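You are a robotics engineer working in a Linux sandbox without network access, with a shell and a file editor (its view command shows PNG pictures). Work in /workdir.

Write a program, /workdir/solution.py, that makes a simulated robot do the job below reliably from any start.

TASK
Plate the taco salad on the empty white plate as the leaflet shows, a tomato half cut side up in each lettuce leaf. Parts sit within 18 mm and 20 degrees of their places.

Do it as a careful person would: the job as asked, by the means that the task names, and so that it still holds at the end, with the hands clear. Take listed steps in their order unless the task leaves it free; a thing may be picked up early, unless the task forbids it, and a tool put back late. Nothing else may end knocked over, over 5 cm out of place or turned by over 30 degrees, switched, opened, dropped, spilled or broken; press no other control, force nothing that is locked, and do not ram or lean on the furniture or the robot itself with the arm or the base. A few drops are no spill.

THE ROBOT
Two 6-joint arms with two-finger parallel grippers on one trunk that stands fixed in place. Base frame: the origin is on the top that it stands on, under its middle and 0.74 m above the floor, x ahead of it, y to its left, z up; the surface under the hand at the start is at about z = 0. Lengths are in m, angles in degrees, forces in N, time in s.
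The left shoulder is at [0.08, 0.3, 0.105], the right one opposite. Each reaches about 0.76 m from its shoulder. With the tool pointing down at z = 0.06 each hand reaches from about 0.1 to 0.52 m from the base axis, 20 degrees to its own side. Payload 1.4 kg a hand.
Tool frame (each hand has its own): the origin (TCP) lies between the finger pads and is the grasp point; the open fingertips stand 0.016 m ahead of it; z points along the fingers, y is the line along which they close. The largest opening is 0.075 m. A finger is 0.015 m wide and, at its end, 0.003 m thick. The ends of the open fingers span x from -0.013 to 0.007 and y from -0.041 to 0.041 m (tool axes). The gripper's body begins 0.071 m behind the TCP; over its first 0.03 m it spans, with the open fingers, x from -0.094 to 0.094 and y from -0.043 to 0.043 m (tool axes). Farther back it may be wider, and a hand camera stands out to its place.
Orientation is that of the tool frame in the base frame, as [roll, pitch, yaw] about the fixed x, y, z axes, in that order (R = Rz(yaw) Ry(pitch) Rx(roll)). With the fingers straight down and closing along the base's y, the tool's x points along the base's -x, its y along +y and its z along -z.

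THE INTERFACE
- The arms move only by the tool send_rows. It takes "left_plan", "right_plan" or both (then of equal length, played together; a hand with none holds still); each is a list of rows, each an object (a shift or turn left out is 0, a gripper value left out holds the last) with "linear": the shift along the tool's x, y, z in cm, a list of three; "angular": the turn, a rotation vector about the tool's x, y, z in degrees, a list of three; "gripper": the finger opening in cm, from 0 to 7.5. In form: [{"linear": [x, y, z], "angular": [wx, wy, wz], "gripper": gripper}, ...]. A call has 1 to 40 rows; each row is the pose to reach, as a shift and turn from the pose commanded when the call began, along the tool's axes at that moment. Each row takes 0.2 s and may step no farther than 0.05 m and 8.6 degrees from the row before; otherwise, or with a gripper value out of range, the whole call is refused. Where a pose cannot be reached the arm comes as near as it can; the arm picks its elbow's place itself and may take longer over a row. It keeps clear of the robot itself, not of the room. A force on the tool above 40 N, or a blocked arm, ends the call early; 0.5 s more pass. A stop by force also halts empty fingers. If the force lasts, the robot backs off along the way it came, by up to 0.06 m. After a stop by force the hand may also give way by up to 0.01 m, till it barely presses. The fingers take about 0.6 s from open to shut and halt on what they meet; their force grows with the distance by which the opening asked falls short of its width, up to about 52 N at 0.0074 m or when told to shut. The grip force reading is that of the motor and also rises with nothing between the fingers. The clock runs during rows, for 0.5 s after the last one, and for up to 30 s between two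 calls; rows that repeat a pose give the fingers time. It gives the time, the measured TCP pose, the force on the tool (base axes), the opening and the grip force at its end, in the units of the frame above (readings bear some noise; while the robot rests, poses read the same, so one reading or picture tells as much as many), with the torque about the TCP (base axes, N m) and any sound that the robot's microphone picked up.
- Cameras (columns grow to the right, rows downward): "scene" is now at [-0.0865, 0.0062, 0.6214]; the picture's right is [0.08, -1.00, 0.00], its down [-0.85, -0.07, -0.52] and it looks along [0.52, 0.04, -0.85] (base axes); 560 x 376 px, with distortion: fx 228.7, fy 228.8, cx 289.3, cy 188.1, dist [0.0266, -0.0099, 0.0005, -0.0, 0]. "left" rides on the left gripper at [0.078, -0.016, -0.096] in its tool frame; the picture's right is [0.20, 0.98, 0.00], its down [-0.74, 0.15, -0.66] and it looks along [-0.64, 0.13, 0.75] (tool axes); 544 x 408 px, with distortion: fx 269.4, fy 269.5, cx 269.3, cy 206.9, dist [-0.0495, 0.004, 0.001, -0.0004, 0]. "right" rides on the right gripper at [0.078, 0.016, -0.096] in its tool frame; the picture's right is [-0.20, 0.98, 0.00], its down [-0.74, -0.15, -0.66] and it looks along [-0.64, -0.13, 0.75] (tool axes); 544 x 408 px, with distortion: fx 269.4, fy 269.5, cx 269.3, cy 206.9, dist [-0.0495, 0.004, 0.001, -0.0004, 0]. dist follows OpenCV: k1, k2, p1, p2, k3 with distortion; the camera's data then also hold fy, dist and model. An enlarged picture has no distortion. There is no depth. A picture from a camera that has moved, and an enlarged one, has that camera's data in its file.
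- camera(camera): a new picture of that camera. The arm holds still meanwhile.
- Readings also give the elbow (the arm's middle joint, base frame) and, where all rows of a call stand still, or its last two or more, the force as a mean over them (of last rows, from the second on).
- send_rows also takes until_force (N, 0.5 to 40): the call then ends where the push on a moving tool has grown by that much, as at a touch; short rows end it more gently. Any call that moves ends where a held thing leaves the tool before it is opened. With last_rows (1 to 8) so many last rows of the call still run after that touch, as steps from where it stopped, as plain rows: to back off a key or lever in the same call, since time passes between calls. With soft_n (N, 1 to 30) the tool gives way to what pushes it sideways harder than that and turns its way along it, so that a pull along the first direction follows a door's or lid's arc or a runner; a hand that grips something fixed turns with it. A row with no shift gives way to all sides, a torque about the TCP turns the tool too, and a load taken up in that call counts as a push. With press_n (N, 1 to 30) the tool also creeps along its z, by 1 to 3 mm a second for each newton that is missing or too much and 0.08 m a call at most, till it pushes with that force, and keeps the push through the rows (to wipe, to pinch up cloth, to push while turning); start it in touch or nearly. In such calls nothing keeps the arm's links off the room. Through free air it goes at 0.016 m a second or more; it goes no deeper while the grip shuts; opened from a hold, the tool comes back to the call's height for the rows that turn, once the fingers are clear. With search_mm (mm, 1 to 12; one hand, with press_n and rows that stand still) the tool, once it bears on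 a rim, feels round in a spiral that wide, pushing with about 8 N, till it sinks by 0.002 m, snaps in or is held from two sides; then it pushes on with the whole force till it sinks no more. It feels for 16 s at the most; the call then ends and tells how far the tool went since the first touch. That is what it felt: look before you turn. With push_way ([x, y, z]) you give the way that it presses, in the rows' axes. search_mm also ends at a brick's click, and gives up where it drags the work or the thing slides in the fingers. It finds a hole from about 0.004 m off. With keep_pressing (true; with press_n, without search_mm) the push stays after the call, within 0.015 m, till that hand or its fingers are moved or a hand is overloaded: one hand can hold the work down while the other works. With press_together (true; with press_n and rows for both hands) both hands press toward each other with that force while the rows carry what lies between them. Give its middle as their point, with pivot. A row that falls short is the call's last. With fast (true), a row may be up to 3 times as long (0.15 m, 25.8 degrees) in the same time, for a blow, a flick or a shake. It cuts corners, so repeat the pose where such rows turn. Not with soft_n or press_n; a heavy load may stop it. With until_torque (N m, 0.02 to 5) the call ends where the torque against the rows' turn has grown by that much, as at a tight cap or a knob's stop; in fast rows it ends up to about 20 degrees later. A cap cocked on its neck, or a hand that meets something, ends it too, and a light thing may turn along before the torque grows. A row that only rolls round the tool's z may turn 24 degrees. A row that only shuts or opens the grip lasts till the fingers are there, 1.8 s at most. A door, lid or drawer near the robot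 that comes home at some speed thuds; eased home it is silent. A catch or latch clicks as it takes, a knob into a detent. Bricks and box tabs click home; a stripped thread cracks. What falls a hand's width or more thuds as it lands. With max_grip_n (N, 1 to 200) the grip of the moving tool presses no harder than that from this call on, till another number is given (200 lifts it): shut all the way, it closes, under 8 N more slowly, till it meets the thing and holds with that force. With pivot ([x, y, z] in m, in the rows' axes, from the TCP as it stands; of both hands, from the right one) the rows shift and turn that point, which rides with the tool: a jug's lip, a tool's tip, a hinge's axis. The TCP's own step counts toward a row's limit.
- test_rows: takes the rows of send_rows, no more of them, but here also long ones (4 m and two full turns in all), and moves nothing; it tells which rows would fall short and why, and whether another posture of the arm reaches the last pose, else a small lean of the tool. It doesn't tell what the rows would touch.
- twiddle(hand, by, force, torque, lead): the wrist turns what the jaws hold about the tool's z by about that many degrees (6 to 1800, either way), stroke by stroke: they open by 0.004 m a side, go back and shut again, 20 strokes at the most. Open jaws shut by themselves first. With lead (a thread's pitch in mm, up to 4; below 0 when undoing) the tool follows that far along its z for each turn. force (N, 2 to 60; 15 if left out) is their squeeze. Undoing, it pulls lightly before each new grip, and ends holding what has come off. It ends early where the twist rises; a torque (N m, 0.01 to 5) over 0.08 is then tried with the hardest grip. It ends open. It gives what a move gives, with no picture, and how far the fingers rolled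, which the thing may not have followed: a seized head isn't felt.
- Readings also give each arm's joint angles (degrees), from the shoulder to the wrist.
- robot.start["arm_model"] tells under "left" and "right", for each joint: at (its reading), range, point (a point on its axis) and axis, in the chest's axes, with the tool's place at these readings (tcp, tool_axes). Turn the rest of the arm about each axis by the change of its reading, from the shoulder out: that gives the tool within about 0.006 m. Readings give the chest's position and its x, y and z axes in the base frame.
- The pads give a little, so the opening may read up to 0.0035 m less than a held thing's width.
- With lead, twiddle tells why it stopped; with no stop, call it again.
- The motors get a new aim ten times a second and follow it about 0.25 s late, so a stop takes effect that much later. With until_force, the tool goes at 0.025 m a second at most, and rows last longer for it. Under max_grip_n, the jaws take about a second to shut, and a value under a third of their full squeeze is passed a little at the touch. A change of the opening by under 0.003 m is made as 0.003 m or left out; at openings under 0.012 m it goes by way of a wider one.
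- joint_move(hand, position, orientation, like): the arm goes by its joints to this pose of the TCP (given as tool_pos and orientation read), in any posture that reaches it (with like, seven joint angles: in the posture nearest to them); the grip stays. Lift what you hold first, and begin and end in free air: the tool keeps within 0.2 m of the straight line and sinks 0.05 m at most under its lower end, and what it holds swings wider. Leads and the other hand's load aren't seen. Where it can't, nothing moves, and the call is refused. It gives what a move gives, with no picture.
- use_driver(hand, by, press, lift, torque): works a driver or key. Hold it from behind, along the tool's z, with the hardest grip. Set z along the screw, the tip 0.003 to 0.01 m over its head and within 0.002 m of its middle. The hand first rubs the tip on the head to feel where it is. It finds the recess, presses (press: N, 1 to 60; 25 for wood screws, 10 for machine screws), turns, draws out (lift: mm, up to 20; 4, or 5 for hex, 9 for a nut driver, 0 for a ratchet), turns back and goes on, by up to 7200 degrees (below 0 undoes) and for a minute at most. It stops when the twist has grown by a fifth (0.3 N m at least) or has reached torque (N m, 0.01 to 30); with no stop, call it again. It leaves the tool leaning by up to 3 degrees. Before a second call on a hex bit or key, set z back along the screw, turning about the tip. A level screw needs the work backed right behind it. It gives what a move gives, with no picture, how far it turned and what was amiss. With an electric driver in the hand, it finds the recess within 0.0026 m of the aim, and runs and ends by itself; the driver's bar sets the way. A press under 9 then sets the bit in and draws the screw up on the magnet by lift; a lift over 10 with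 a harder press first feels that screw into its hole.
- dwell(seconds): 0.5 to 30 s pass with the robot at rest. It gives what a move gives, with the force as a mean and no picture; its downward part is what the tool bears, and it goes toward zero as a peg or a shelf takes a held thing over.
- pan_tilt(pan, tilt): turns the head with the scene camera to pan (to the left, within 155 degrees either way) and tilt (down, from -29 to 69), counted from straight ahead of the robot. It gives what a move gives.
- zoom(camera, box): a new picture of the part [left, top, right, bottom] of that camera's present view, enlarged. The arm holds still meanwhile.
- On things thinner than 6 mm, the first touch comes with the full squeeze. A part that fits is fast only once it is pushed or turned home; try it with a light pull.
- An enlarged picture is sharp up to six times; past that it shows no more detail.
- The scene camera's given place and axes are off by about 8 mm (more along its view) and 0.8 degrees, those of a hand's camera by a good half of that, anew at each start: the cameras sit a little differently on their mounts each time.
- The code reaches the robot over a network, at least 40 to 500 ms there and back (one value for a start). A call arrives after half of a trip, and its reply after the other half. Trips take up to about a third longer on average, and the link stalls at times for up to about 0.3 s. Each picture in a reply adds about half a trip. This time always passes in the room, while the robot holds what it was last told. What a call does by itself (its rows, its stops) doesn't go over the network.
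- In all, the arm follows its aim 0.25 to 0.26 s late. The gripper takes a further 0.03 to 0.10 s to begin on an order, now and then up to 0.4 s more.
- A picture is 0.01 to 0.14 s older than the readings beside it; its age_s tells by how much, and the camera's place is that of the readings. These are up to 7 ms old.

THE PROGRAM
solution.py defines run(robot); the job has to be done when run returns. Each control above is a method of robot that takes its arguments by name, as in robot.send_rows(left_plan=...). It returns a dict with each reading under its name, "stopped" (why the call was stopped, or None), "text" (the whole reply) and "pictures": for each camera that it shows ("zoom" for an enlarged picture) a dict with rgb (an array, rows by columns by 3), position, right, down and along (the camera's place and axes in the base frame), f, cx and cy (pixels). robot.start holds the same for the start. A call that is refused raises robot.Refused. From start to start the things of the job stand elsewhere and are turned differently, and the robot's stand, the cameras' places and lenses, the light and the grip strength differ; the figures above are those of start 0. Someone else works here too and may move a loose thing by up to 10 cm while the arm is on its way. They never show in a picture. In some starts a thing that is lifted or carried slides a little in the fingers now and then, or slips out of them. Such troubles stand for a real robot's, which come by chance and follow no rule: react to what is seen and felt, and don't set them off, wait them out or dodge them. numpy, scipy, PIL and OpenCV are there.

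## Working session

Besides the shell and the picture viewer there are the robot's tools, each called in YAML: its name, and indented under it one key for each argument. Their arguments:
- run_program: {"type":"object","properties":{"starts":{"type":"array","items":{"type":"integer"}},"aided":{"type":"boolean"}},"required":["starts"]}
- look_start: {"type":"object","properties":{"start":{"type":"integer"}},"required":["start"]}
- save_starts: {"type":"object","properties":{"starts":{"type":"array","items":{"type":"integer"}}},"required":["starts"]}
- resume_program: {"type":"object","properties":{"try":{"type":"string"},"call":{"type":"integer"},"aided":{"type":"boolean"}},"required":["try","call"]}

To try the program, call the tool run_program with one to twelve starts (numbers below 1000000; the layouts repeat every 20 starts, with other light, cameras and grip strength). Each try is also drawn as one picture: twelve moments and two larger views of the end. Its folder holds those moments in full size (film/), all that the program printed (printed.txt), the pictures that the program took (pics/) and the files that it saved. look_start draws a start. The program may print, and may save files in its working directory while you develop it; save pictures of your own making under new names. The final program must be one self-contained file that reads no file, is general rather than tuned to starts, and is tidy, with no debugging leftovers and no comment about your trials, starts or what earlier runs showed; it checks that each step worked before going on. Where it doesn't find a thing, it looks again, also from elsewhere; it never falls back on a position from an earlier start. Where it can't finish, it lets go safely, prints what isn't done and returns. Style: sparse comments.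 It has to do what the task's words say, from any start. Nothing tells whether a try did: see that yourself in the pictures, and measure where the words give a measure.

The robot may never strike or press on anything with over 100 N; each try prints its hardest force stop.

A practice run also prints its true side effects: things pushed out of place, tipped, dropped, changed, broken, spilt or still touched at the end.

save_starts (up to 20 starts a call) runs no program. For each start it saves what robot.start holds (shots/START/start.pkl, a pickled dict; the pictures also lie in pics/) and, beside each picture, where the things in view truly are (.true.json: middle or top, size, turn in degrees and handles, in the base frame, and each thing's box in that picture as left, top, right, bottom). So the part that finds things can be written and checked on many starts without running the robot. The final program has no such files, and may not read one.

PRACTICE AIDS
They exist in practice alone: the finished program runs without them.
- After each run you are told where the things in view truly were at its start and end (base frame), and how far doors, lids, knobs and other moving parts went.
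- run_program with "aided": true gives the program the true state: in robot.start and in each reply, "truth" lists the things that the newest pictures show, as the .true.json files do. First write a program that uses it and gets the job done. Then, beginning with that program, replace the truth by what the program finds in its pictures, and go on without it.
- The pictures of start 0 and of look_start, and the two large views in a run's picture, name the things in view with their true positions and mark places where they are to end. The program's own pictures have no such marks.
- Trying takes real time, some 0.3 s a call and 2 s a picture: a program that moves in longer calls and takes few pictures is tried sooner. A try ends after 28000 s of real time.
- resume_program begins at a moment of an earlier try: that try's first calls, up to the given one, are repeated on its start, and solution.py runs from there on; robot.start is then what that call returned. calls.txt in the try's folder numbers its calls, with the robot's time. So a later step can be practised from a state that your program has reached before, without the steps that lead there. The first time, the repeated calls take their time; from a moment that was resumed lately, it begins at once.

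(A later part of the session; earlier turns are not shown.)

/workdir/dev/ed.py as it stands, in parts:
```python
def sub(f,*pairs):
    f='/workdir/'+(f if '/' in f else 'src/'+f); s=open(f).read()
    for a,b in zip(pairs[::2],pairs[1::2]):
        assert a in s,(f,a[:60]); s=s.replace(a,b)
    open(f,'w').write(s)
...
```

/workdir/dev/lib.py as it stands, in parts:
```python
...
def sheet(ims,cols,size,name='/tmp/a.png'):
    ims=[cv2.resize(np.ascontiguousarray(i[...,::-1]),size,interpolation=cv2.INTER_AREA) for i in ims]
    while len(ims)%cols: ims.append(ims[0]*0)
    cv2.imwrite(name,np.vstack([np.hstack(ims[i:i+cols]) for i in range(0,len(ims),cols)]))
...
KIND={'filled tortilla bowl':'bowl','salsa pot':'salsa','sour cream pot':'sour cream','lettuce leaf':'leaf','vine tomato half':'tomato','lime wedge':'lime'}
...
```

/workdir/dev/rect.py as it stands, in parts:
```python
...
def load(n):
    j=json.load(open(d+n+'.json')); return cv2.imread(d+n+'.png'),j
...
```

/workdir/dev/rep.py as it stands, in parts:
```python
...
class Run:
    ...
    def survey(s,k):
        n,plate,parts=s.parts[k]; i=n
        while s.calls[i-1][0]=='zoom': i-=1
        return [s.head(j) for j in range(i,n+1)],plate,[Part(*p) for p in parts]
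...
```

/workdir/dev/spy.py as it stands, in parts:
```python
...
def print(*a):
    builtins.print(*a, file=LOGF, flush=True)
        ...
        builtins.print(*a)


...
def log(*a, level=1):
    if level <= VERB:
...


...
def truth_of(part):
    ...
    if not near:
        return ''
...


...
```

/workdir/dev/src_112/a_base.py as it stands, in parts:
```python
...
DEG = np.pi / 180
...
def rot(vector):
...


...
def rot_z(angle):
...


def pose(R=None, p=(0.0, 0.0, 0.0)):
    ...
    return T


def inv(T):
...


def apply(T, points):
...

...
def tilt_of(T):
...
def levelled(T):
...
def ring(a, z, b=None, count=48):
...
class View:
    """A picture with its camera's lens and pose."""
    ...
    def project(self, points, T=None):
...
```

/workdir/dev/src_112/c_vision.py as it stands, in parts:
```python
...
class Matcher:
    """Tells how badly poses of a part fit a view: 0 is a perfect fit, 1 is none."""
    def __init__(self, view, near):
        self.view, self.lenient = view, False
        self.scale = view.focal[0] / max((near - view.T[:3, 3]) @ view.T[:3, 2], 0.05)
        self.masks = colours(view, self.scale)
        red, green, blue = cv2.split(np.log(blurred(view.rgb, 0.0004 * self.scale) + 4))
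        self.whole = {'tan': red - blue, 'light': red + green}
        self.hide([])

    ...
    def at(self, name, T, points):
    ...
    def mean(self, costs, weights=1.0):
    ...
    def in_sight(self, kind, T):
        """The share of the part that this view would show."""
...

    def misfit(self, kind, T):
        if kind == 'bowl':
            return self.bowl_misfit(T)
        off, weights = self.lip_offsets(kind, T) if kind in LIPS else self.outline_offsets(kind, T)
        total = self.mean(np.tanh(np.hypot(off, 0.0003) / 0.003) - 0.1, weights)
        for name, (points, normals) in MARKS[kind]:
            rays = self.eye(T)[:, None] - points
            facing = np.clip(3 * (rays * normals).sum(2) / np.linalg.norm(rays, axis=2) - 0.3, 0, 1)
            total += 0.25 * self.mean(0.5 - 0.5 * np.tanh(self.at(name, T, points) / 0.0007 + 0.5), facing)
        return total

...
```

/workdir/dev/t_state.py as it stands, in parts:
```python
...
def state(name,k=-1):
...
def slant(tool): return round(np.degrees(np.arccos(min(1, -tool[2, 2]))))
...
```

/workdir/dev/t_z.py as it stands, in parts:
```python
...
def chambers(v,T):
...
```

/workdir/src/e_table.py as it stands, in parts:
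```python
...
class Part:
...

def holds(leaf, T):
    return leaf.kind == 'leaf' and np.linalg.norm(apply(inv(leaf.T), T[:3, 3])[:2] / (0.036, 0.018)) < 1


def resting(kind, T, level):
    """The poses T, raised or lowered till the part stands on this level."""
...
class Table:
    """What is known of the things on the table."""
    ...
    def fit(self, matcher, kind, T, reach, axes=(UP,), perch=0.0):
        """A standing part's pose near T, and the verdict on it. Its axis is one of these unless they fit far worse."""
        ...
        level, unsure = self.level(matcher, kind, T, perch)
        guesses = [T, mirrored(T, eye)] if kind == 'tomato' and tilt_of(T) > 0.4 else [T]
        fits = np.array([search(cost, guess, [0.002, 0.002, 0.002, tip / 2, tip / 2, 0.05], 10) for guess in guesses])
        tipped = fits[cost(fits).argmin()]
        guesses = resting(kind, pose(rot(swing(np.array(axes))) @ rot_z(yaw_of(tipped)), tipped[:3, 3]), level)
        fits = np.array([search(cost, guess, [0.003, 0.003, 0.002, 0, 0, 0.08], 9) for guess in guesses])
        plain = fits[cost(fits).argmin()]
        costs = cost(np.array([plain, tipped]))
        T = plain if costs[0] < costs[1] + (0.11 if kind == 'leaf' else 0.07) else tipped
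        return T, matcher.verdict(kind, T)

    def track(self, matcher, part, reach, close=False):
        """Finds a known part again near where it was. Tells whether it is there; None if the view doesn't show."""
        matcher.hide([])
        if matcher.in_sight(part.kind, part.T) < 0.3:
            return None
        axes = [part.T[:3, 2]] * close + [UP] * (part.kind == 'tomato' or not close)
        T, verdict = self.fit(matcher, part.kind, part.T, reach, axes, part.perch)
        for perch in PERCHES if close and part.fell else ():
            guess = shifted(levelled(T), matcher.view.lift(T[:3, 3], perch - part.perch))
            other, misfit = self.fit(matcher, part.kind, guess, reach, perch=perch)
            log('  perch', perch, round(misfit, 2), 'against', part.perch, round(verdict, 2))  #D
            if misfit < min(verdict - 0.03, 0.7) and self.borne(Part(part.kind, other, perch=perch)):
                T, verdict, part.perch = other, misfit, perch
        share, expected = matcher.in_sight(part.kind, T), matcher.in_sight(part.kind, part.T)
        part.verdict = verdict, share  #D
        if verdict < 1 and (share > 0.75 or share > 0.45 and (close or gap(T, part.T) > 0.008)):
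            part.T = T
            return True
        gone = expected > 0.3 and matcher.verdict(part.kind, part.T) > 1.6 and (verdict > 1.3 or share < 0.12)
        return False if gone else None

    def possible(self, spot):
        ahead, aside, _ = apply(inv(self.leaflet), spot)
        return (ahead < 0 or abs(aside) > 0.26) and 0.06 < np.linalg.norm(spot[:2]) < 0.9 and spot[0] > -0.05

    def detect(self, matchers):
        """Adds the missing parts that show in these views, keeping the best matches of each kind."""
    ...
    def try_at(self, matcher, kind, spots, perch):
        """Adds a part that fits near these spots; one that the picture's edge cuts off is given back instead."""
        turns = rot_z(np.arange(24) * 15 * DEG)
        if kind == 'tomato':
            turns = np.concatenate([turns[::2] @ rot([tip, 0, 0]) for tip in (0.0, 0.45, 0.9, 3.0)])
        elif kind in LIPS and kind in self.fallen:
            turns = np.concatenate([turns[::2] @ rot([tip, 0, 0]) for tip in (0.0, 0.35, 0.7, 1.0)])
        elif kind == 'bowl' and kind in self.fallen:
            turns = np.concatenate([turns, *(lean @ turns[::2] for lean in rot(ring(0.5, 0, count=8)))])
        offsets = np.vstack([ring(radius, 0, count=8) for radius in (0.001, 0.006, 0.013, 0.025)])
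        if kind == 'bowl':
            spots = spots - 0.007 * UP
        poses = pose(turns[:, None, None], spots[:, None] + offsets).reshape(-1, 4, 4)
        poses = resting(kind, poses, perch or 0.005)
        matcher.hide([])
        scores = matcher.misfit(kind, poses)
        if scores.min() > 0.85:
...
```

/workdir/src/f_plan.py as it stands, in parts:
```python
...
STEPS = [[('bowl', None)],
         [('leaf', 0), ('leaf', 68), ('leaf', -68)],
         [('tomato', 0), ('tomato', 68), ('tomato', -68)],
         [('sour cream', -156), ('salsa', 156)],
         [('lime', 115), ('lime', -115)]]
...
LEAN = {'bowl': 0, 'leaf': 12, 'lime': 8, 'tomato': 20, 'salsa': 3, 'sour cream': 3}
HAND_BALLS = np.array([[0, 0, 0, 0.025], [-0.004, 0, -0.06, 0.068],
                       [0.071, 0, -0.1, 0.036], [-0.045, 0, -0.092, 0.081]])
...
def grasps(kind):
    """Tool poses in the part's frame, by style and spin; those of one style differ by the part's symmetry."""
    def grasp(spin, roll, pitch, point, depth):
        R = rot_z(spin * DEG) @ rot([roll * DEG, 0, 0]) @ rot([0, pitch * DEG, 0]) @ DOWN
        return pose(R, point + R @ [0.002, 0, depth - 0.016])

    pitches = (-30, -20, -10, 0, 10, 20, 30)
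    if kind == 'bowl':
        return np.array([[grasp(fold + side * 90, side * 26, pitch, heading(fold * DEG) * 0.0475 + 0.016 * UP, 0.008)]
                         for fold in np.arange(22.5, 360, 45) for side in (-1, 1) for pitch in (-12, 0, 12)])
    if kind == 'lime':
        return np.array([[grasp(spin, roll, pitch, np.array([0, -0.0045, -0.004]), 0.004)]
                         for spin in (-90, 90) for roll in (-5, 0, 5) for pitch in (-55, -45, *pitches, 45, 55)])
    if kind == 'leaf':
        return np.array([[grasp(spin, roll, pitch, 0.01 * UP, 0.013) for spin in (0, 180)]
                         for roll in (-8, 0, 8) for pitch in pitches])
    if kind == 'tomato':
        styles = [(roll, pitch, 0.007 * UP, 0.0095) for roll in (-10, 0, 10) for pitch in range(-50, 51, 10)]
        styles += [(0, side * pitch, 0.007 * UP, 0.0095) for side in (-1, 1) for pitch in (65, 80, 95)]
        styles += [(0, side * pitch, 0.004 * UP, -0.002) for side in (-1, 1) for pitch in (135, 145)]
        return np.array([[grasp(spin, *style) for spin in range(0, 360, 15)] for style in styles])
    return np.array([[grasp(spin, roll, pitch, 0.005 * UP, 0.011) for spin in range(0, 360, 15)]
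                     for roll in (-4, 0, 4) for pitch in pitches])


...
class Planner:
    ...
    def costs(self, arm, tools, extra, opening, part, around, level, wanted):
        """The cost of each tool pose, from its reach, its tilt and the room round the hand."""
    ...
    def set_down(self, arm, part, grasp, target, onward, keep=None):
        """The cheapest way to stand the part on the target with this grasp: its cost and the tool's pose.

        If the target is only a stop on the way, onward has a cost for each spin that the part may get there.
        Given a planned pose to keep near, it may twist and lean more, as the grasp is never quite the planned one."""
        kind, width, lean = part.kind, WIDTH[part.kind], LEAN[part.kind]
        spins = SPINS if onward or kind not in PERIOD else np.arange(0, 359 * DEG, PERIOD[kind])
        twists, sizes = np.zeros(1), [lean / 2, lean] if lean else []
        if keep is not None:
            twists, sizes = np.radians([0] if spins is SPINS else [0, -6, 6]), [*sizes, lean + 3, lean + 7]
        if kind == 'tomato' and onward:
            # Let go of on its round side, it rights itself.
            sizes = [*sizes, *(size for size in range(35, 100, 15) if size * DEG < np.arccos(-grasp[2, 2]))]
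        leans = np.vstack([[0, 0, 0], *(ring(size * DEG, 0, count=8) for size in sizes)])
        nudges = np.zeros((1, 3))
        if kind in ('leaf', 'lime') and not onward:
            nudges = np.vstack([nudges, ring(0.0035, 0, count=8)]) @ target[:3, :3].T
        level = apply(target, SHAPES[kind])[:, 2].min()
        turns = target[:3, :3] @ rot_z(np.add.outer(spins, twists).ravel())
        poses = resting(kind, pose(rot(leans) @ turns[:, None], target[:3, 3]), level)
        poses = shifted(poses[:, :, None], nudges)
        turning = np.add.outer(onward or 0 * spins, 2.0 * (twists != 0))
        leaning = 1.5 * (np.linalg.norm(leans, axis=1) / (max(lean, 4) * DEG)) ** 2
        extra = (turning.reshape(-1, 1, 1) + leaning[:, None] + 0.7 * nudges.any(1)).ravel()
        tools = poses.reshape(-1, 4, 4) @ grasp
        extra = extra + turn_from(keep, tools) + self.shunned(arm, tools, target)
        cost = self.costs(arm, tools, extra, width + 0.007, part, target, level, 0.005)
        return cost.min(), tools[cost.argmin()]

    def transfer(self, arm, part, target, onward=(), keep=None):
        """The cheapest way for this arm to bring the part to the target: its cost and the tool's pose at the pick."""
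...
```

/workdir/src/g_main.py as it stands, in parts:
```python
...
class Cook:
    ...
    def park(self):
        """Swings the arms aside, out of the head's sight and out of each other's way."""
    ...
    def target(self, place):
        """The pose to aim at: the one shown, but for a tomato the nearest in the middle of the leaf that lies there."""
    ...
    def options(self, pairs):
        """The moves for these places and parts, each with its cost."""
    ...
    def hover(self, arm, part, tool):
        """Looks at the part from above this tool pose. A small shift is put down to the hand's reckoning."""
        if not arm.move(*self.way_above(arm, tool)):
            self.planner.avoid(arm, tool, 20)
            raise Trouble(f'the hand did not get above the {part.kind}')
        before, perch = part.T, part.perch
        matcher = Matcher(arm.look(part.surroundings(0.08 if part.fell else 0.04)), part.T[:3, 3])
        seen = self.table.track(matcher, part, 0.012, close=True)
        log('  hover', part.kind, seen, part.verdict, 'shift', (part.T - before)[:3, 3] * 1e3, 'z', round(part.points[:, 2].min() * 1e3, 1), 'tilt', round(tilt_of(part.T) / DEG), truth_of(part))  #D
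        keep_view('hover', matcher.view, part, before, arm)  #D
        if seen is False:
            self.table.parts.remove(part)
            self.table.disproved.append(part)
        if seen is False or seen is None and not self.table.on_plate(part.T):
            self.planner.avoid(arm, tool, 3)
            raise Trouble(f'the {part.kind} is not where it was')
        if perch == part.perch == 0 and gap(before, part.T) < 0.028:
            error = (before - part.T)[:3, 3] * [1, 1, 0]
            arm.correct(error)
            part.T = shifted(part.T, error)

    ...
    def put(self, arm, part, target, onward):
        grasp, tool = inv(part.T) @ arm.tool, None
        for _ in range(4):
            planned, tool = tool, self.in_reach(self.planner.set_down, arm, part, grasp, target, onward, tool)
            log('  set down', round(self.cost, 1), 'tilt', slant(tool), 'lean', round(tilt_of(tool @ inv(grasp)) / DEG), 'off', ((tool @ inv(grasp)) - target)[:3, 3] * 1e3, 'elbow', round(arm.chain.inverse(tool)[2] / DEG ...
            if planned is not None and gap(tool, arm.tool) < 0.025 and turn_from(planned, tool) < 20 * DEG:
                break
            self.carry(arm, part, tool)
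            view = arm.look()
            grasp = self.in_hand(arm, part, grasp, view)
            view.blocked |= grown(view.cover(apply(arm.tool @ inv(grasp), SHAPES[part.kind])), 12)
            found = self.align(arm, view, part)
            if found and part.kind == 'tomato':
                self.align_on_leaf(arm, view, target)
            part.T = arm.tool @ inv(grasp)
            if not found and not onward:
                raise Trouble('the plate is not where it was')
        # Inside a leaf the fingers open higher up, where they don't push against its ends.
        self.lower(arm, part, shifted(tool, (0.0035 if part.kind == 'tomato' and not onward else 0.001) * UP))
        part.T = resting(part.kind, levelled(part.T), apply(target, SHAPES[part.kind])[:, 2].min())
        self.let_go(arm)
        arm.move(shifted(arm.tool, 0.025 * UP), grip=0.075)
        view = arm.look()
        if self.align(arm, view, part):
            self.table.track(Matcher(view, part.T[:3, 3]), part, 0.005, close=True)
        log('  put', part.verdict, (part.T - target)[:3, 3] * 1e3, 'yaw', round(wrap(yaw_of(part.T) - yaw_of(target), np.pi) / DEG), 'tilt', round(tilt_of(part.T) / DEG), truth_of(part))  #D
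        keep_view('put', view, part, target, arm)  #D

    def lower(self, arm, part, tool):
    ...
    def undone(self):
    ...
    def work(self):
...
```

```bash
cd /workdir/dev; cat > e.py <<'E'
from ed import *
sub('c_vision.py',
"{'tan': red - blue, 'light': red + green}","{'tan': red - blue, 'light': red + green, 'red light': red}",
"""    def misfit(self, kind, T):
""",
'''    def lacks_seeds(self, T):
        """Whether what is taken for a tomato's cut face is in plain view, yet shows no three seed chambers."""
        eye = self.eye(T[None])[0]
        rings = np.stack([ring(radius, 0.008, count=36) for radius in (0.007, 0.0095)])
        waves = np.abs(np.fft.rfft(self.at('red light', T, rings).mean(0))) / 18
        return eye[2] > 0.4 * np.linalg.norm(eye) and waves[3] < 0.04

    def misfit(self, kind, T):
''')
sub('e_table.py',
"""        T = plain if costs[0] < costs[1] + (0.11 if kind == 'leaf' else 0.07) else tipped
""",
"""        T = plain if costs[0] < costs[1] + (0.11 if kind == 'leaf' else 0.07) or face_down(plain) else tipped
""",
"""        if matcher.in_sight(part.kind, part.T) < 0.3:
            return None
""",
"""        if matcher.in_sight(part.kind, part.T) < 0.3 or face_down(part.T) and not close:
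            return None
""",
"""    def possible(self, spot):
""",
'''    def check_face(self, matcher, part):
        """A tomato half on its cut face has nearly the outline of an upright one; only a close view tells."""
        if part.kind == 'tomato' and part.fell and matcher.lacks_seeds(part.T):
            turned = pose(rot([3.13, 0, 0]), part.T[:3, 3])
            part.T = self.fit(matcher, 'tomato', turned, 0.012, [turned[:3, 2]], part.perch)[0]
            log('  face down', part.T[:3, 3] * 1e3, truth_of(part))  #D

    def possible(self, spot):
''',
"""def holds(leaf, T):
""",
"""def face_down(T):
    return tilt_of(T) > 150 * DEG


def holds(leaf, T):
""")
sub('g_main.py',
"""        if perch == part.perch == 0 and gap""",
"""        self.table.check_face(matcher, part)
        if perch == part.perch == 0 and gap""",
"""        part.T = resting(part.kind, levelled(part.T), apply(target""",
"""        rolls = tilt_of(part.T) > 30 * DEG
        part.T = resting(part.kind, levelled(part.T), apply(target""",
"""            self.table.track(Matcher(view, part.T[:3, 3]), part, 0.005, close=True)
""",
"""            self.table.track(Matcher(view, part.T[:3, 3]), part, 0.005, close=True)
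        if rolls and onward:
            part.fell, self.table.fallen[part.kind] = True, part.T
""")
E
python e.py; grep -n "def hover" -A26 ../src/g_main.py | cut -c1-140; cat > probes/tom.py <<'E'

def probe(cook):
    del STEPS[3:]
    for a in cook.arms: a.parked, a.trail = True, [a.aim]
    cook.table.fallen['tomato'] = pose(p=[0.385, -0.11, 0.04])
    cook.work()
    cook.park()
    print('undone', cook.undone())
E
python mkresume.py 085_start127 probes/tom.py
```

```text
193:    def hover(self, arm, part, tool):
194-        """Looks at the part from above this tool pose. A small shift is put down to the hand's reckoning."""
195-        if not arm.move(*self.way_above(arm, tool)):
196-            self.planner.avoid(arm, tool, 20)
197-            raise Trouble(f'the hand did not get above the {part.kind}')
198-        before, perch = part.T, part.perch
199-        matcher = Matcher(arm.look(part.surroundings(0.08 if part.fell else 0.04)), part.T[:3, 3])
200-        seen = self.table.track(matcher, part, 0.012, close=True)
201-        log('  hover', part.kind, seen, part.verdict, 'shift', (part.T - before)[:3, 3] * 1e3, 'z', round(part.points[:, 2].min() * 1e3,
202-        keep_view('hover', matcher.view, part, before, arm)  #D
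203-        if seen is False:
204-            self.table.parts.remove(part)
205-            self.table.disproved.append(part)
206-        if seen is False or seen is None and not self.table.on_plate(part.T):
207-            self.planner.avoid(arm, tool, 3)
208-            raise Trouble(f'the {part.kind} is not where it was')
209-        self.table.check_face(matcher, part)
210-        if perch == part.perch == 0 and gap(before, part.T) < 0.028:
211-            error = (before - part.T)[:3, 3] * [1, 1, 0]
212-            arm.correct(error)
213-            part.T = shifted(part.T, error)
214-
215-    def plan_pick(self, arm, part, target, onward):
216-        """The tool's pose and opening for the grasp, checked by the hand's camera."""
217-        tool = self.in_reach(self.planner.transfer, arm, part, target, onward)
218-        for _ in range(3):
219-            self.hover(arm, part, tool)
```

resume_program:
  try: "085_start127"
  call: 249
  aided: true

```text
start 127: the program ran to its end; ended at 570 s after 146 calls; force stops 0; side effects: none; picture: runs/116_start127/film.png
truly, at the start (base frame, m): serving plate middle [0.341, 0.055, 0.012], turned -85.0 degrees; filled tortilla bowl middle [0.444, 0.404, 0.034], turned 55.0 degrees; salsa pot middle [0.171, 0.352, 0.015], turned -179.0 degrees; sour cream pot middle [0.246, 0.298, 0.022], turned 31.0 degrees; lettuce leaf middle [0.201, -0.167, 0.014], turned 138.0 degrees; vine tomato half middle [0.488, -0.364, 0.008], turned 77.0 degrees; lettuce leaf middle [0.312, -0.183, 0.018], turned 140.0 degrees; vine tomato half middle [0.378, -0.326, 0.015], turned 93.0 degrees; lettuce leaf middle [0.474, -0.245, 0.018], turned -156.0 degrees; vine tomato half middle [0.367, -0.273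, 0.015], turned -90.0 degrees; lime wedge middle [0.313, -0.303, 0.019], turned -90.0 degrees; lime wedge middle [0.258, -0.303, 0.019], turned -84.0 degrees; prep board middle [0.36, 0.329, 0.004], turned -91.0 degrees; prep board middle [0.351, -0.243, 0.004], turned -90.0 degrees; checked tea towel middle [0.367, 0.585, 0.024], its own corners [[0.404, 0.534, 0.001], [0.246, 0.602, 0.001], [0.293, 0.518, 0.001], [0.553, 0.649, 0.001]], 17% lying open; plating leaflet middle [0.627, 0.04, 0.133], turned -93.0 degrees
truly, at the end (base frame, m): serving plate middle [0.341, 0.055, 0.012], turned -85.0 degrees; filled tortilla bowl middle [0.34, 0.059, 0.033], turned -91.0 degrees; salsa pot middle [0.171, 0.352, 0.015], turned -179.0 degrees; sour cream pot middle [0.246, 0.298, 0.022], turned 31.0 degrees; lettuce leaf middle [0.435, 0.059, 0.017], turned 91.0 degrees; vine tomato half middle [0.438, 0.059, 0.017], turned 42.0 degrees; lettuce leaf middle [0.377, -0.035, 0.017], turned 21.0 degrees; vine tomato half middle [0.378, -0.036, 0.017], turned 128.0 degrees; lettuce leaf middle [0.377, 0.143, 0.017], turned -22.0 degrees; vine tomato half middle [0.379, 0.143, 0.017], turned 125.0 degrees; lime wedge middle [0.313, -0.303, 0.019], turned -90.0 degrees; lime wedge middle [0.258, -0.303, 0.019], turned -84.0 degrees; checked tea towel middle [0.367, 0.585, 0.024], its own corners [[0.404, 0.534, 0.001], [0.246, 0.602, 0.001], [0.293, 0.518, 0.001], [0.553, 0.649, 0.001]], 17% lying open
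the right arm finds no way with the tomato; looking again
undone [('sour cream', -156), ('salsa', 156), ('lime', 115), ('lime', -115)]
FINAL tries {('tomato', -68): 1.4} cpu 30
SCORE bow4/-1 lea5/1 lea4/0 lea6/-1 tom7 tom5 tom7
```

```bash
cd /workdir; cut -c1-170 runs/116_start127/log.txt | head -70
```

```text
SURVEY 11 11  worst tomato 0.49 bow3/4 lea3/3 lea2/4 lea3/3
options [(1.6, -68, 'r', False), (3.5, -68, 'l', False)]
  perch 0.0 0.21 against 0.0 0.19
  perch 0.018 0.26 against 0.0 0.19
  perch 0.034 0.74 against 0.0 0.19
  hover tomato True (0.19 1.00) shift [-3.2 -5.6 -4.9] z -5.4 tilt 0 | err [ -9.1 -17.   -9. ] yaw -39 ttilt 165 z 0.012
  face down [ 380.2 -134.9   10.9] | err [ -8.8 -19.9  -1.1] yaw 54 ttilt 165 z 0.012
the right arm finds no way with the tomato; looking again
SURVEY 20 11  worst bowl 0.48 bow3/5 lea3/3 lea2/4 lea3/3
options [(3.3, -68, 'r', False), (3.8, -68, 'r', False)]
  perch 0.0 0.04 against 0.0 0.04
  perch 0.018 0.04 against 0.0 0.04
  perch 0.034 0.1 against 0.0 0.04
  hover tomato True (0.04 1.00) shift [-14.7  -4.    1.9] z 9.3 tilt 0 | err [-17.1 -15.8   2.6] yaw -16 ttilt 0 z 0.015
  shut True 0.0291 1.3 tilt 0 opening 52 elbow 112
  detour 30 1.05 0.77
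  in hand 0.74 [-0.6 -0.6 -0.3] [ 0.3  0.2 -0.2] 0.0291 0.9 | err [-1.9 -5.8  3.5] yaw -17 ttilt 0 z 0.065
  rim [50, 50] 50 [-3.2 -5.1  0.7]
  leaf 0.37 0.91 3.1
  set down 1.1 tilt 0 lean 0 off [0. 0. 0.] elbow 90
  rim [62, 63] 62 [-4.5 -0.5 -0.8]
  put (0.10 1.00) [-1.4 -4.8 -2.6] yaw -5 tilt 0 | err [ -3.8 -14.6  -2.3] yaw -22 ttilt 0 z 0.017
SURVEY 50 11  worst bowl 0.48 bow3/5 lea3/3 lea2/4 lea3/3 tom4/2
options [(6.2, 0, 'r', False), (8.0, 68, 'r', False)]
  perch 0.0 0.03 against 0.0 0.03
  perch 0.018 0.06 against 0.0 0.03
  perch 0.034 0.16 against 0.0 0.03
  hover tomato True (0.03 1.00) shift [-6.6 -4.8  0. ] z -0.4 tilt 0 | err [ -7.6 -18.7  -0.1] yaw -58 ttilt 0 z 0.008
  shut True 0.0294 1.9 tilt 0 opening 52 elbow 58
  in hand 1.07 [1.8 0.1 1.7] [-0.2  0.5  0.2] 0.0294 2.2 | err [  0.9 -11.7   4. ] yaw -58 ttilt 13 z 0.06
  rim [47, 46] 45 [-3.9 -4.1 -1.7]
  leaf 0.43 0.63 3.8
  set down 3.6 tilt 10 lean 10 off [0.  0.  0.1] elbow 46
  rim [50, 50] 49 [-2.5 -2.9 -0.8]
  put (0.15 1.00) [ 4.9 -2.7 -2.7] yaw -9 tilt 0 | err [  0.2 -16.7  -2.4] yaw -51 ttilt 0 z 0.017
SURVEY 80 11  worst bowl 0.51 bow3/5 lea3/3 lea2/4 lea3/3 tom4/2 tom4/3
options [(55.9, 68, 'r', True), (58.3, 68, 'l', True)]
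  perch 0.0 0.91 against 0.0 0.31
  perch 0.018 0.96 against 0.0 0.31
  perch 0.034 1.23 against 0.0 0.31
  hover tomato True (0.31 1.00) shift [0.2 5.6 1.2] z 3.9 tilt 179 | err [-5.6 -5.8  0.1] yaw 63 ttilt 165 z 0.012
  touch 29.1 0.9
  shut True 0.0282 4.3 tilt 44 opening 47 elbow 117
  detour 19 0.5 0.33
  in hand 0.24 [0.6 0.8 0.8] [ 0.   0.4 -0.1] 0.0282 4.2 | err [-10.1  -3.7  -1. ] yaw 29 ttilt 81 z 0.059
  rim [72, 72] 72 [ 8.   1.2 -0.7]
  set down 42.7 tilt 40 lean 95 off [0.  0.  7.5] elbow 82
  rim [87, 87] 85 [-0.9 -0.4 -0.7]
  put (0.25 1.00) [-9.4  9.8  3.6] yaw -12 tilt 0 | err [-1.3 -3.5  4. ] yaw 1 ttilt 0 z 0.008
SURVEY 114 11  worst bowl 0.51 bow3/5 lea3/3 lea2/4 lea3/3 tom4/3 tom4/3
options [(2.9, 68, 'l', False), (6.0, 68, 'r', False)]
  perch 0.0 0.03 against 0.0 0.03
  perch 0.018 0.05 against 0.0 0.03
  perch 0.034 0.14 against 0.0 0.03
  hover tomato True (0.03 1.00) shift [1.  7.7 0.3] z 0.6 tilt 0 | err [ 0.4 -2.2  1. ] yaw 4 ttilt 0 z 0.008
  shut True 0.0294 2.4 tilt 0 opening 52 elbow 120
  detour 30 3.79 0.77
  in hand 0.07 [-1.2 -1.6 -0.5] [-0.1  0.1  0.4] 0.0294 2.0 | err [  2.9 -16.    0.7] yaw 4 ttilt 1 z 0.067
  rim [48, 48] 49 [-0.5  2.4  0.6]
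  leaf 0.44 0.74 5.0
  set down 0.7 tilt 0 lean 0 off [0. 0. 0.] elbow 101
  rim [61, 62] 63 [ 3.  -0.9 -0.1]
  put (0.06 1.00) [ 4.9 -0.2 -1.1] yaw 74 tilt 0 | err [  0.4 -12.2  -0.8] yaw 16 ttilt 0 z 0.017
SURVEY 145 11  worst bowl 0.49 bow3/5 lea3/3 lea2/3 lea3/3 tom4/2 tom5/2 tom4/3
undone [('sour cream', -156), ('salsa', 156), ('lime', 115), ('lime', -115)]
FINAL tries {('tomato', -68): 1.4} cpu 30
SCORE bow4/-1 lea5/1 lea4/0 lea6/-1 tom7 tom5 tom7
```

```bash
cd /workdir/runs; grep -H '^DROP' */log.txt | sed 's/_start/ /; s/.log.txt:DROP//' | awk '{print}' | cut -c1-80 | head -60; echo; grep -H 'slipped' 0[89]*/printed.txt 1*/printed.txt | sed 's/.printed.txt:the//; s/; looking again//' | awk '{k=$2; n[k]++} END{for(k in n) print k, n[k]}'; ls -d 0[89]*_* 1*_* | wc -l; grep -H 'Not done' 0[89]*/printed.txt 1*/printed.txt | cut -c1-150
```

```text
084 120 salsa call 333 at 153  20 ttilt 50 z 0.024
084 120 sour cream call 361 at 143  89 ttilt 30 z 0.028
084 120 lime call 478 at 155  -12 ttilt 124 z 0.007
084 122 sour cream call 302 at 145  -57 ttilt 44 z 0.024
084 122 salsa call 328 at 147  56 ttilt 0 z 0.021
084 122 lime call 412 at 151  18 ttilt 124 z 0.007
084 123 sour cream call 340 at 162  -70 ttilt 88 z 0.022
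084 123 salsa call 373 at 155  34 ttilt 57 z 0.024
084 123 lime call 741 at 127  9 ttilt 90 z 0.018
084 125 salsa call 310 at 143  17 ttilt 0 z 0.021
084 125 sour cream call 370 at 161  23 ttilt 0 z 0.015
084 125 lime call 423 at 141  3 ttilt 0 z 0.036
085 123 leaf call 104 at 174  8 ttilt 11 z 0.014
085 123 tomato call 355 at 163  -47 ttilt 0 z 0.008
085 123 sour cream call 512 at 123  18 ttilt 88 z 0.028
085 123 salsa call 551 at 142  -37 ttilt 58 z 0.024
085 127 leaf call 87 at 114  9 ttilt 0 z 0.017
085 127 tomato call 245 at 143  61 ttilt 165 z 0.012
085 127 sour cream call 563 at 135  81 ttilt 88 z 0.028
085 127 salsa call 597 at 164  24 ttilt 0 z 0.015
085 128 leaf call 88 at 138  -29 ttilt 33 z 0.022
085 128 tomato call 280 at 140  69 ttilt 38 z 0.016
085 128 salsa call 427 at 128  -7 ttilt 88 z 0.028
085 128 sour cream call 470 at 153  86 ttilt 0 z 0.015
085 129 leaf call 123 at 111  21 ttilt 0 z 0.017
085 129 tomato call 278 at 123  -65 ttilt 14 z 0.015
085 129 sour cream call 405 at 135  -11 ttilt 88 z 0.028
085 129 salsa call 572 at 145  90 ttilt 88 z 0.022
086 130 bowl call 59 at 73  1 ttilt 0 z 0.033
086 130 leaf call 119 at 160  19 ttilt 0 z 0.011
086 130 salsa call 490 at 229  27 ttilt 0 z 0.022
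086 131 bowl call 59 at 183  -12 ttilt 15 z 0.035
086 131 leaf call 118 at 134  28 ttilt 0 z 0.017
086 131 salsa call 373 at 172  57 ttilt 0 z 0.015
086 132 bowl call 60 at 213  40 ttilt 0 z 0.034
086 132 leaf call 123 at 113  16 ttilt 0 z 0.017
086 132 salsa call 392 at 219  -51 ttilt 0 z 0.022
086 133 bowl call 61 at 154  -1 ttilt 32 z 0.042
086 133 leaf call 172 at 136  26 ttilt 28 z 0.022
086 133 salsa call 818 at 193  -51 ttilt 0 z 0.022
092 133 bowl call 61 at 140  -34 ttilt 33 z 0.04
092 226 bowl call 74 at 74  -6 ttilt 0 z 0.033
092 227 bowl call 81 at 157  -31 ttilt 30 z 0.041
092 288 bowl call 57 at 169  -4 ttilt 25 z 0.038

lime 7
tomato 7
leaf 9
sour 12
salsa 16
bowl 9
124
080_start82/printed.txt:Not done: lime at -115 degrees
080_start87/printed.txt:Not done: tomato at 0 degrees, tomato at 68 degrees
080_start97/printed.txt:Not done: leaf at 68 degrees, tomato at 68 degrees
081_start97/printed.txt:Not done: sour cream at -156 degrees
083_start101/printed.txt:Not done: leaf at 68 degrees
084_start120/printed.txt:Not done: lime at -115 degrees
084_start122/printed.txt:Not done: lime at -115 degrees
084_start123/printed.txt:Not done: sour cream at -156 degrees, salsa at 156 degrees
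085_start123/printed.txt:Not done: sour cream at -156 degrees, salsa at 156 degrees
085_start127/printed.txt:Not done: tomato at -68 degrees, sour cream at -156 degrees, lime at 115 degrees
085_start128/printed.txt:Not done: salsa at 156 degrees
085_start129/printed.txt:Not done: sour cream at -156 degrees, salsa at 156 degrees
086_start130/printed.txt:Not done: leaf at 68 degrees, tomato at 68 degrees
086_start133/printed.txt:Not done: bowl, tomato at -68 degrees
093_start308/printed.txt:Not done: sour cream at -156 degrees
097_start334/printed.txt:Not done: tomato at 68 degrees, sour cream at -156 degrees, salsa at 156 degrees, lime at 115 degrees, lime at -115 degrees
107_start359/printed.txt:Not done: lime at -115 degrees
112_start389/printed.txt:Not done: tomato at 68 degrees
```

```bash
cd /workdir/dev; cat > t_lying.py <<'E'
from rep import *
import lib; lib.VERB=0
CASES=[('084_start120','lime',478),('084_start122','lime',412),('084_start123','sour cream',340),('085_start123','sour cream',512),('085_start127','sour cream',563),('085_start128','salsa',427),('085_start129','sour cream',405),('085_start129','salsa',572),('084_start123','salsa',373),('085_start123','salsa',551)]
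def case(name,kind,n):
    r=Run(name); k=[i for i,p in enumerate(r.parts) if p[0]>n][0]; vs,plate,parts=r.survey(k); end=r.parts[k][0]
    truth=[q for c in r.calls[end-len(vs):end] for q in c[2].get('truth',[]) if KIND.get(q['name'])==kind]
    tr=max(truth,key=lambda q:q['tilt']); return r,vs,plate,parts,tr,end-len(vs)
if __name__=='__main__':
    ims=[]; keep=[]
    for name,kind,n in CASES:
        r,vs,plate,parts,tr,first=case(name,kind,n); c=np.array(tr['centre'])
        ok=[v for v in vs[1:] if (np.abs(v.project(c+ring(.03,0))/v.size-.5)<.5).all()]; v=max(ok,key=lambda v:v.focal[0])
        p=v.project(c); sc=v.focal[0]/((c-v.T[:3,3])@v.T[:3,2]); h=int(sc*.075)
        ims.append(np.pad(v.rgb,((h,h),(h,h),(0,0)))[int(p[1]):int(p[1])+2*h,int(p[0]):int(p[0])+2*h])
        print(name,kind,first,tr['centre'],tr['tilt'],tr['yaw'],round(sc),[q.kind[:3] for q in parts].count(kind[:3]))
        keep.append((name,kind,[dict(v.__dict__) for v in vs],plate,[(p.kind,p.T) for p in parts],tr,r.leaflet,r.facing))
    pickle.dump(keep,open('/tmp/lying.pkl','wb')); sheet(ims,5,(300,300))
E
python t_lying.py
```

```text
084_start120 lime 482 [0.144, -0.026, 0.007] 124 -158.0 907 1
084_start122 lime 416 [0.138, -0.002, 0.007] 124 175.0 2391 1
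084_start123 sour cream 344 [0.176, 0.308, 0.022] 88 -96.0 1073 0
085_start123 sour cream 516 [0.253, 0.142, 0.028] 88 -111.0 2547 0
085_start127 sour cream 567 [0.314, 0.148, 0.028] 88 44.0 1382 0
085_start128 salsa 431 [0.323, 0.17, 0.028] 88 26.0 1443 0
085_start129 sour cream 409 [0.309, 0.15, 0.028] 88 114.0 2490 1
085_start129 salsa 576 [0.281, 0.262, 0.022] 88 -1.0 1294 0
084_start123 salsa 377 [0.304, 0.267, 0.024] 57 -165.0 1418 1
085_start123 salsa 555 [0.296, 0.266, 0.024] 58 -158.0 2172 0
```

View /tmp/a.png

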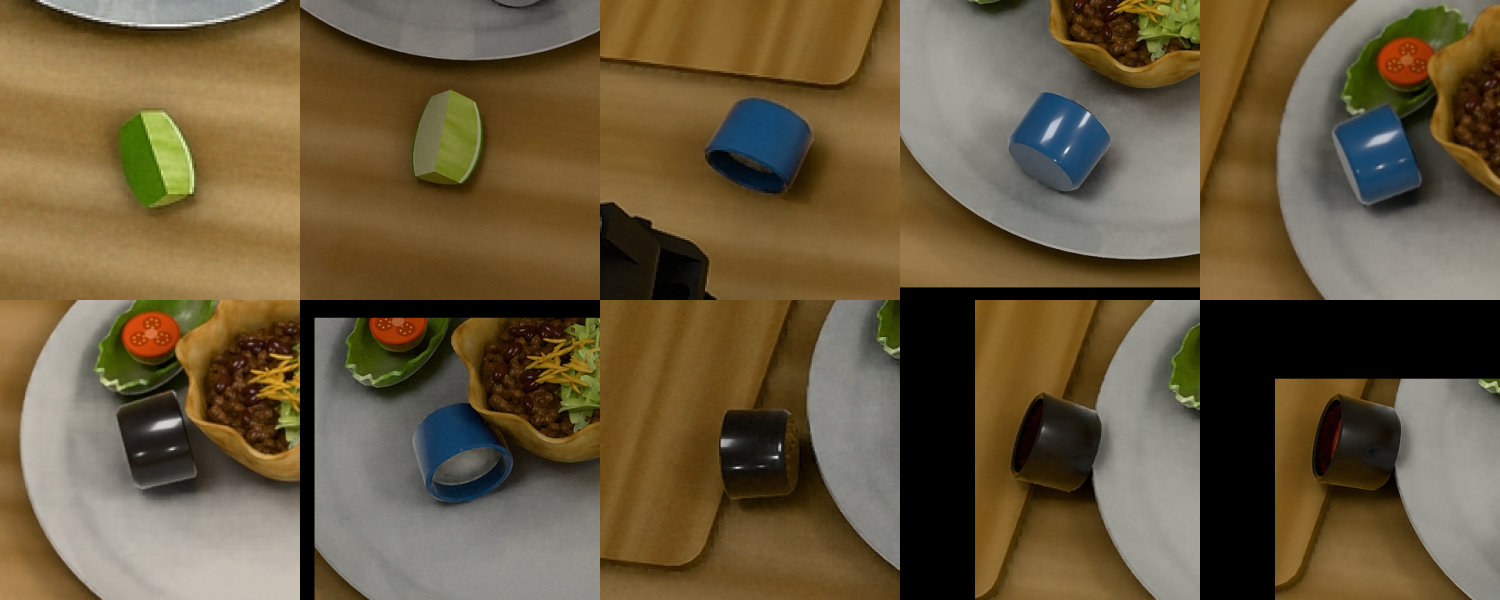

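```bash
cd /workdir/dev; rm -rf src_117; cp -r ../src src_117; cat > e.py <<'E'
from ed import *
sub('e_table.py',
"""        elif kind == 'bowl' and kind in self.fallen:
""",
"""        elif kind == 'lime' and kind in self.fallen:
            turns = np.concatenate([turns, turns @ rot([-2.2, 0, 0])])
        elif kind == 'bowl' and kind in self.fallen:
""")
sub('f_plan.py',
"""        return np.array([[grasp(spin, roll, pitch, np.array([0, -0.0045, -0.004]), 0.004)]
                         for spin in (-90, 90) for roll in (-5, 0, 5) for pitch in (-55, -45, *pitches, 45, 55)])
""",
"""        styles = [(roll, pitch) for roll in (-5, 0, 5) for pitch in (-55, -45, *pitches, 45, 55)]
        styles += [(0, side * pitch) for side in (-1, 1) for pitch in (80, 88, 96)]
        return np.array([[grasp(spin, *style, np.array([0, -0.0045, -0.004]), 0.004)]
                         for spin in (-90, 90) for style in styles])
""",
"""        if kind == 'tomato' and onward:
            # Let go of on its round side, it rights itself.
            sizes = [*sizes, *(size for size in range(35, 100, 15) if size * DEG < np.arccos(-grasp[2, 2]))]
""",
"""        if onward and tilt_of(part.T) > 30 * DEG:
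            sizes = [*sizes, *RIGHTING.get(kind, ())]
""",
"""HAND_BALLS =""",
"""# From these leans a part that is let go of rights itself.
RIGHTING = {'tomato': (35, 50, 65, 80, 95), 'lime': (30, 40, 47)}
HAND_BALLS =""")
E
python e.py; cat > t_tip2.py <<'E'
from t_state import *
import time
for name,kind,vs,plate,parts,tr,leaflet,facing in pickle.load(open('/tmp/lying.pkl','rb'))[:2]:
    t=Table(None); t.plate,t.leaflet,t.facing=plate,leaflet,facing; t.parts=[Part(*p) for p in parts]; t.fallen['lime']=pose(p=tr['centre'])
    ms=[]
    for d in vs[1:]:
        v=View.__new__(View); v.__dict__=d
        if (np.abs(v.project(np.array(tr['centre'])+ring(.03,0))/v.size-.5)<.5).all(): ms.append(Matcher(v,np.array(tr['centre'])))
    t.detect(ms); p=t.parts[-1]; print(name,len(ms),tr['centre'],tr['yaw'],'->',p.kind,p.T[:3,3]*1e3,round(tilt_of(p.T)/DEG),p.T[:3,0]*100,round(p.doubt,2))
c=state('114_start389'); P=c.planner
part=[p for p in c.table.parts if p.kind=='lime'][0]
for xy in ([.14,-.02],[.35,-.2]):
  for tilt in (124,146):
   for az in range(0,360,60):
    part.T=resting('lime',pose(rot_z(az*DEG)@rot([-tilt*DEG,0,0]),[*xy,0]),0); t0=time.time()
    place=('lime',115); o=sorted(c.options([(place,part,c.target(place))]),key=lambda o:o[0])[0]
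    cost,_,_,arm,stop=o; tg,on=stop or (c.target(place),())
    c1,tool=P.transfer(arm,part,tg,on)
    if tool is None: print(xy,tilt,az,'none'); continue
    g=inv(part.T)@tool; c2,end=P.set_down(arm,part,g,tg,on)
    print(xy,tilt,az,'%.1f %.1f'%(cost,c1),arm.side,'stop' if stop else '','pick',slant(tool),'put',slant(end),'lean %.0f'%(tilt_of(end@inv(g))/DEG),'%.1fs'%(time.time()-t0))
E
python t_tip2.py
```

```text
084_start120 1 [0.144, -0.026, 0.007] -158.0 -> salsa [268.   28.4  20.9] 0 [62.5 78.   0. ] 0.0
084_start122 7 [0.138, -0.002, 0.007] 175.0 -> lime [141.2   0.2   7.6] 129 [-98.7  11.   11.9] 0.64
[0.14, -0.02] 124 0 56.1 46.2 left stop pick 44 put 40 lean 40 3.1s
[0.14, -0.02] 124 60 63.6 53.7 left stop pick 44 put 40 lean 40 3.1s
[0.14, -0.02] 124 120 56.1 46.2 right stop pick 44 put 40 lean 40 3.0s
[0.14, -0.02] 124 180 56.1 46.2 right stop pick 44 put 40 lean 40 3.0s
[0.14, -0.02] 124 240 56.1 46.2 right stop pick 44 put 40 lean 40 3.1s
[0.14, -0.02] 124 300 56.2 46.3 left stop pick 44 put 40 lean 40 3.1s
[0.14, -0.02] 146 0 185.1 175.2 left stop pick 50 put 49 lean 47 2.7s
[0.14, -0.02] 146 60 194.8 184.9 left stop pick 50 put 49 lean 47 3.0s
[0.14, -0.02] 146 120 160.0 150.1 right stop pick 50 put 49 lean 47 3.1s
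[0.14, -0.02] 146 180 160.0 150.1 right stop pick 50 put 49 lean 47 3.0s
[0.14, -0.02] 146 240 160.0 150.1 right stop pick 50 put 49 lean 47 3.0s
[0.14, -0.02] 146 300 187.0 177.1 left stop pick 50 put 49 lean 47 3.2s
[0.35, -0.2] 124 0 57.8 47.0 left stop pick 44 put 40 lean 40 3.3s
[0.35, -0.2] 124 60 57.0 46.2 left stop pick 44 put 40 lean 40 3.1s
[0.35, -0.2] 124 120 57.6 46.7 right stop pick 44 put 40 lean 40 2.7s
[0.35, -0.2] 124 180 61.0 50.2 right stop pick 44 put 40 lean 40 2.8s
[0.35, -0.2] 124 240 82.0 71.2 right stop pick 28 put 49 lean 47 2.8s
[0.35, -0.2] 124 300 none
[0.35, -0.2] 146 0 187.4 176.6 left stop pick 50 put 49 lean 47 3.0s
[0.35, -0.2] 146 60 160.9 150.1 right stop pick 50 put 49 lean 47 2.9s
[0.35, -0.2] 146 120 162.4 151.6 right stop pick 50 put 49 lean 47 2.8s
[0.35, -0.2] 146 180 165.2 154.3 right stop pick 50 put 49 lean 47 3.1s
[0.35, -0.2] 146 240 none
[0.35, -0.2] 146 300 none
```

```bash
cd /workdir; ls; ls dev | head -100; diff -r src dev/src_117 | head -150; cat build.sh
```

```text
__pycache__
build.sh
dev
pics
runs
shots
solution.py
src
start0
body.pkl
camfit.pkl
camfit.py
crops.py
data_main.py
drop.py
e.py
ed.py
final_082.py
final_093.py
final_097.py
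final_107.py
final_112.py
jfit.py
judge.py
kin.py
lib.py
mkresume.py
probe_main.py
probes
rect.py
rep.py
spy.py
src_082
src_093
src_097
src_107
src_112
src_117
src_mc
t_al.py
t_al2.py
t_al3.py
t_bias.py
t_body.py
t_cal.py
t_cal2.py
t_cal4.py
t_calls.py
t_calview.py
t_cams.py
t_det.py
t_det2.py
t_disturb.py
t_fin.py
t_fit.py
t_grips.py
t_hover.py
t_hue.py
t_lag.py
t_lag2.py
t_lag3.py
t_lying.py
t_mc.py
t_merge.py
t_parts.py
t_plan.py
t_refit.py
t_rim.py
t_rim2.py
t_rims.py
t_self.py
t_self2.py
t_self3.py
t_self4.py
t_shade.py
t_shape.py
t_state.py
t_surv.py
t_tilt.py
t_tip.py
t_tip2.py
t_tom.py
t_truth.py
t_views.py
t_x.py
t_y.py
t_z.py
tips.py
tr.sh
truecam.py
v.py
diff -r src/e_table.py dev/src_117/e_table.py
208,209d207
<         elif kind == 'lime' and kind in self.fallen:
<             turns = np.concatenate([turns, turns @ rot([-2.2, 0, 0])])
diff -r src/f_plan.py dev/src_117/f_plan.py
21,22d20
< # From these leans a part that is let go of rights itself.
< RIGHTING = {'tomato': (35, 50, 65, 80, 95), 'lime': (30, 40, 47)}
40,43c38,39
<         styles = [(roll, pitch) for roll in (-5, 0, 5) for pitch in (-55, -45, *pitches, 45, 55)]
<         styles += [(0, side * pitch) for side in (-1, 1) for pitch in (80, 88, 96)]
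<         return np.array([[grasp(spin, *style, np.array([0, -0.0045, -0.004]), 0.004)]
<                          for spin in (-90, 90) for style in styles])
---
>         return np.array([[grasp(spin, roll, pitch, np.array([0, -0.0045, -0.004]), 0.004)]
>                          for spin in (-90, 90) for roll in (-5, 0, 5) for pitch in (-55, -45, *pitches, 45, 55)])
162,163c158,160
<         if onward and tilt_of(part.T) > 30 * DEG:
<             sizes = [*sizes, *RIGHTING.get(kind, ())]
---
>         if kind == 'tomato' and onward:
>             # Let go of on its round side, it rights itself.
>             sizes = [*sizes, *(size for size in range(35, 100, 15) if size * DEG < np.arccos(-grasp[2, 2]))]
#!/bin/sh
cd /workdir
if [ "$1" = final ]; then cat src/*.py | grep -v '#D$' > solution.py; else cat src/*.py dev/spy.py > solution.py; fi
python -m py_compile solution.py
```

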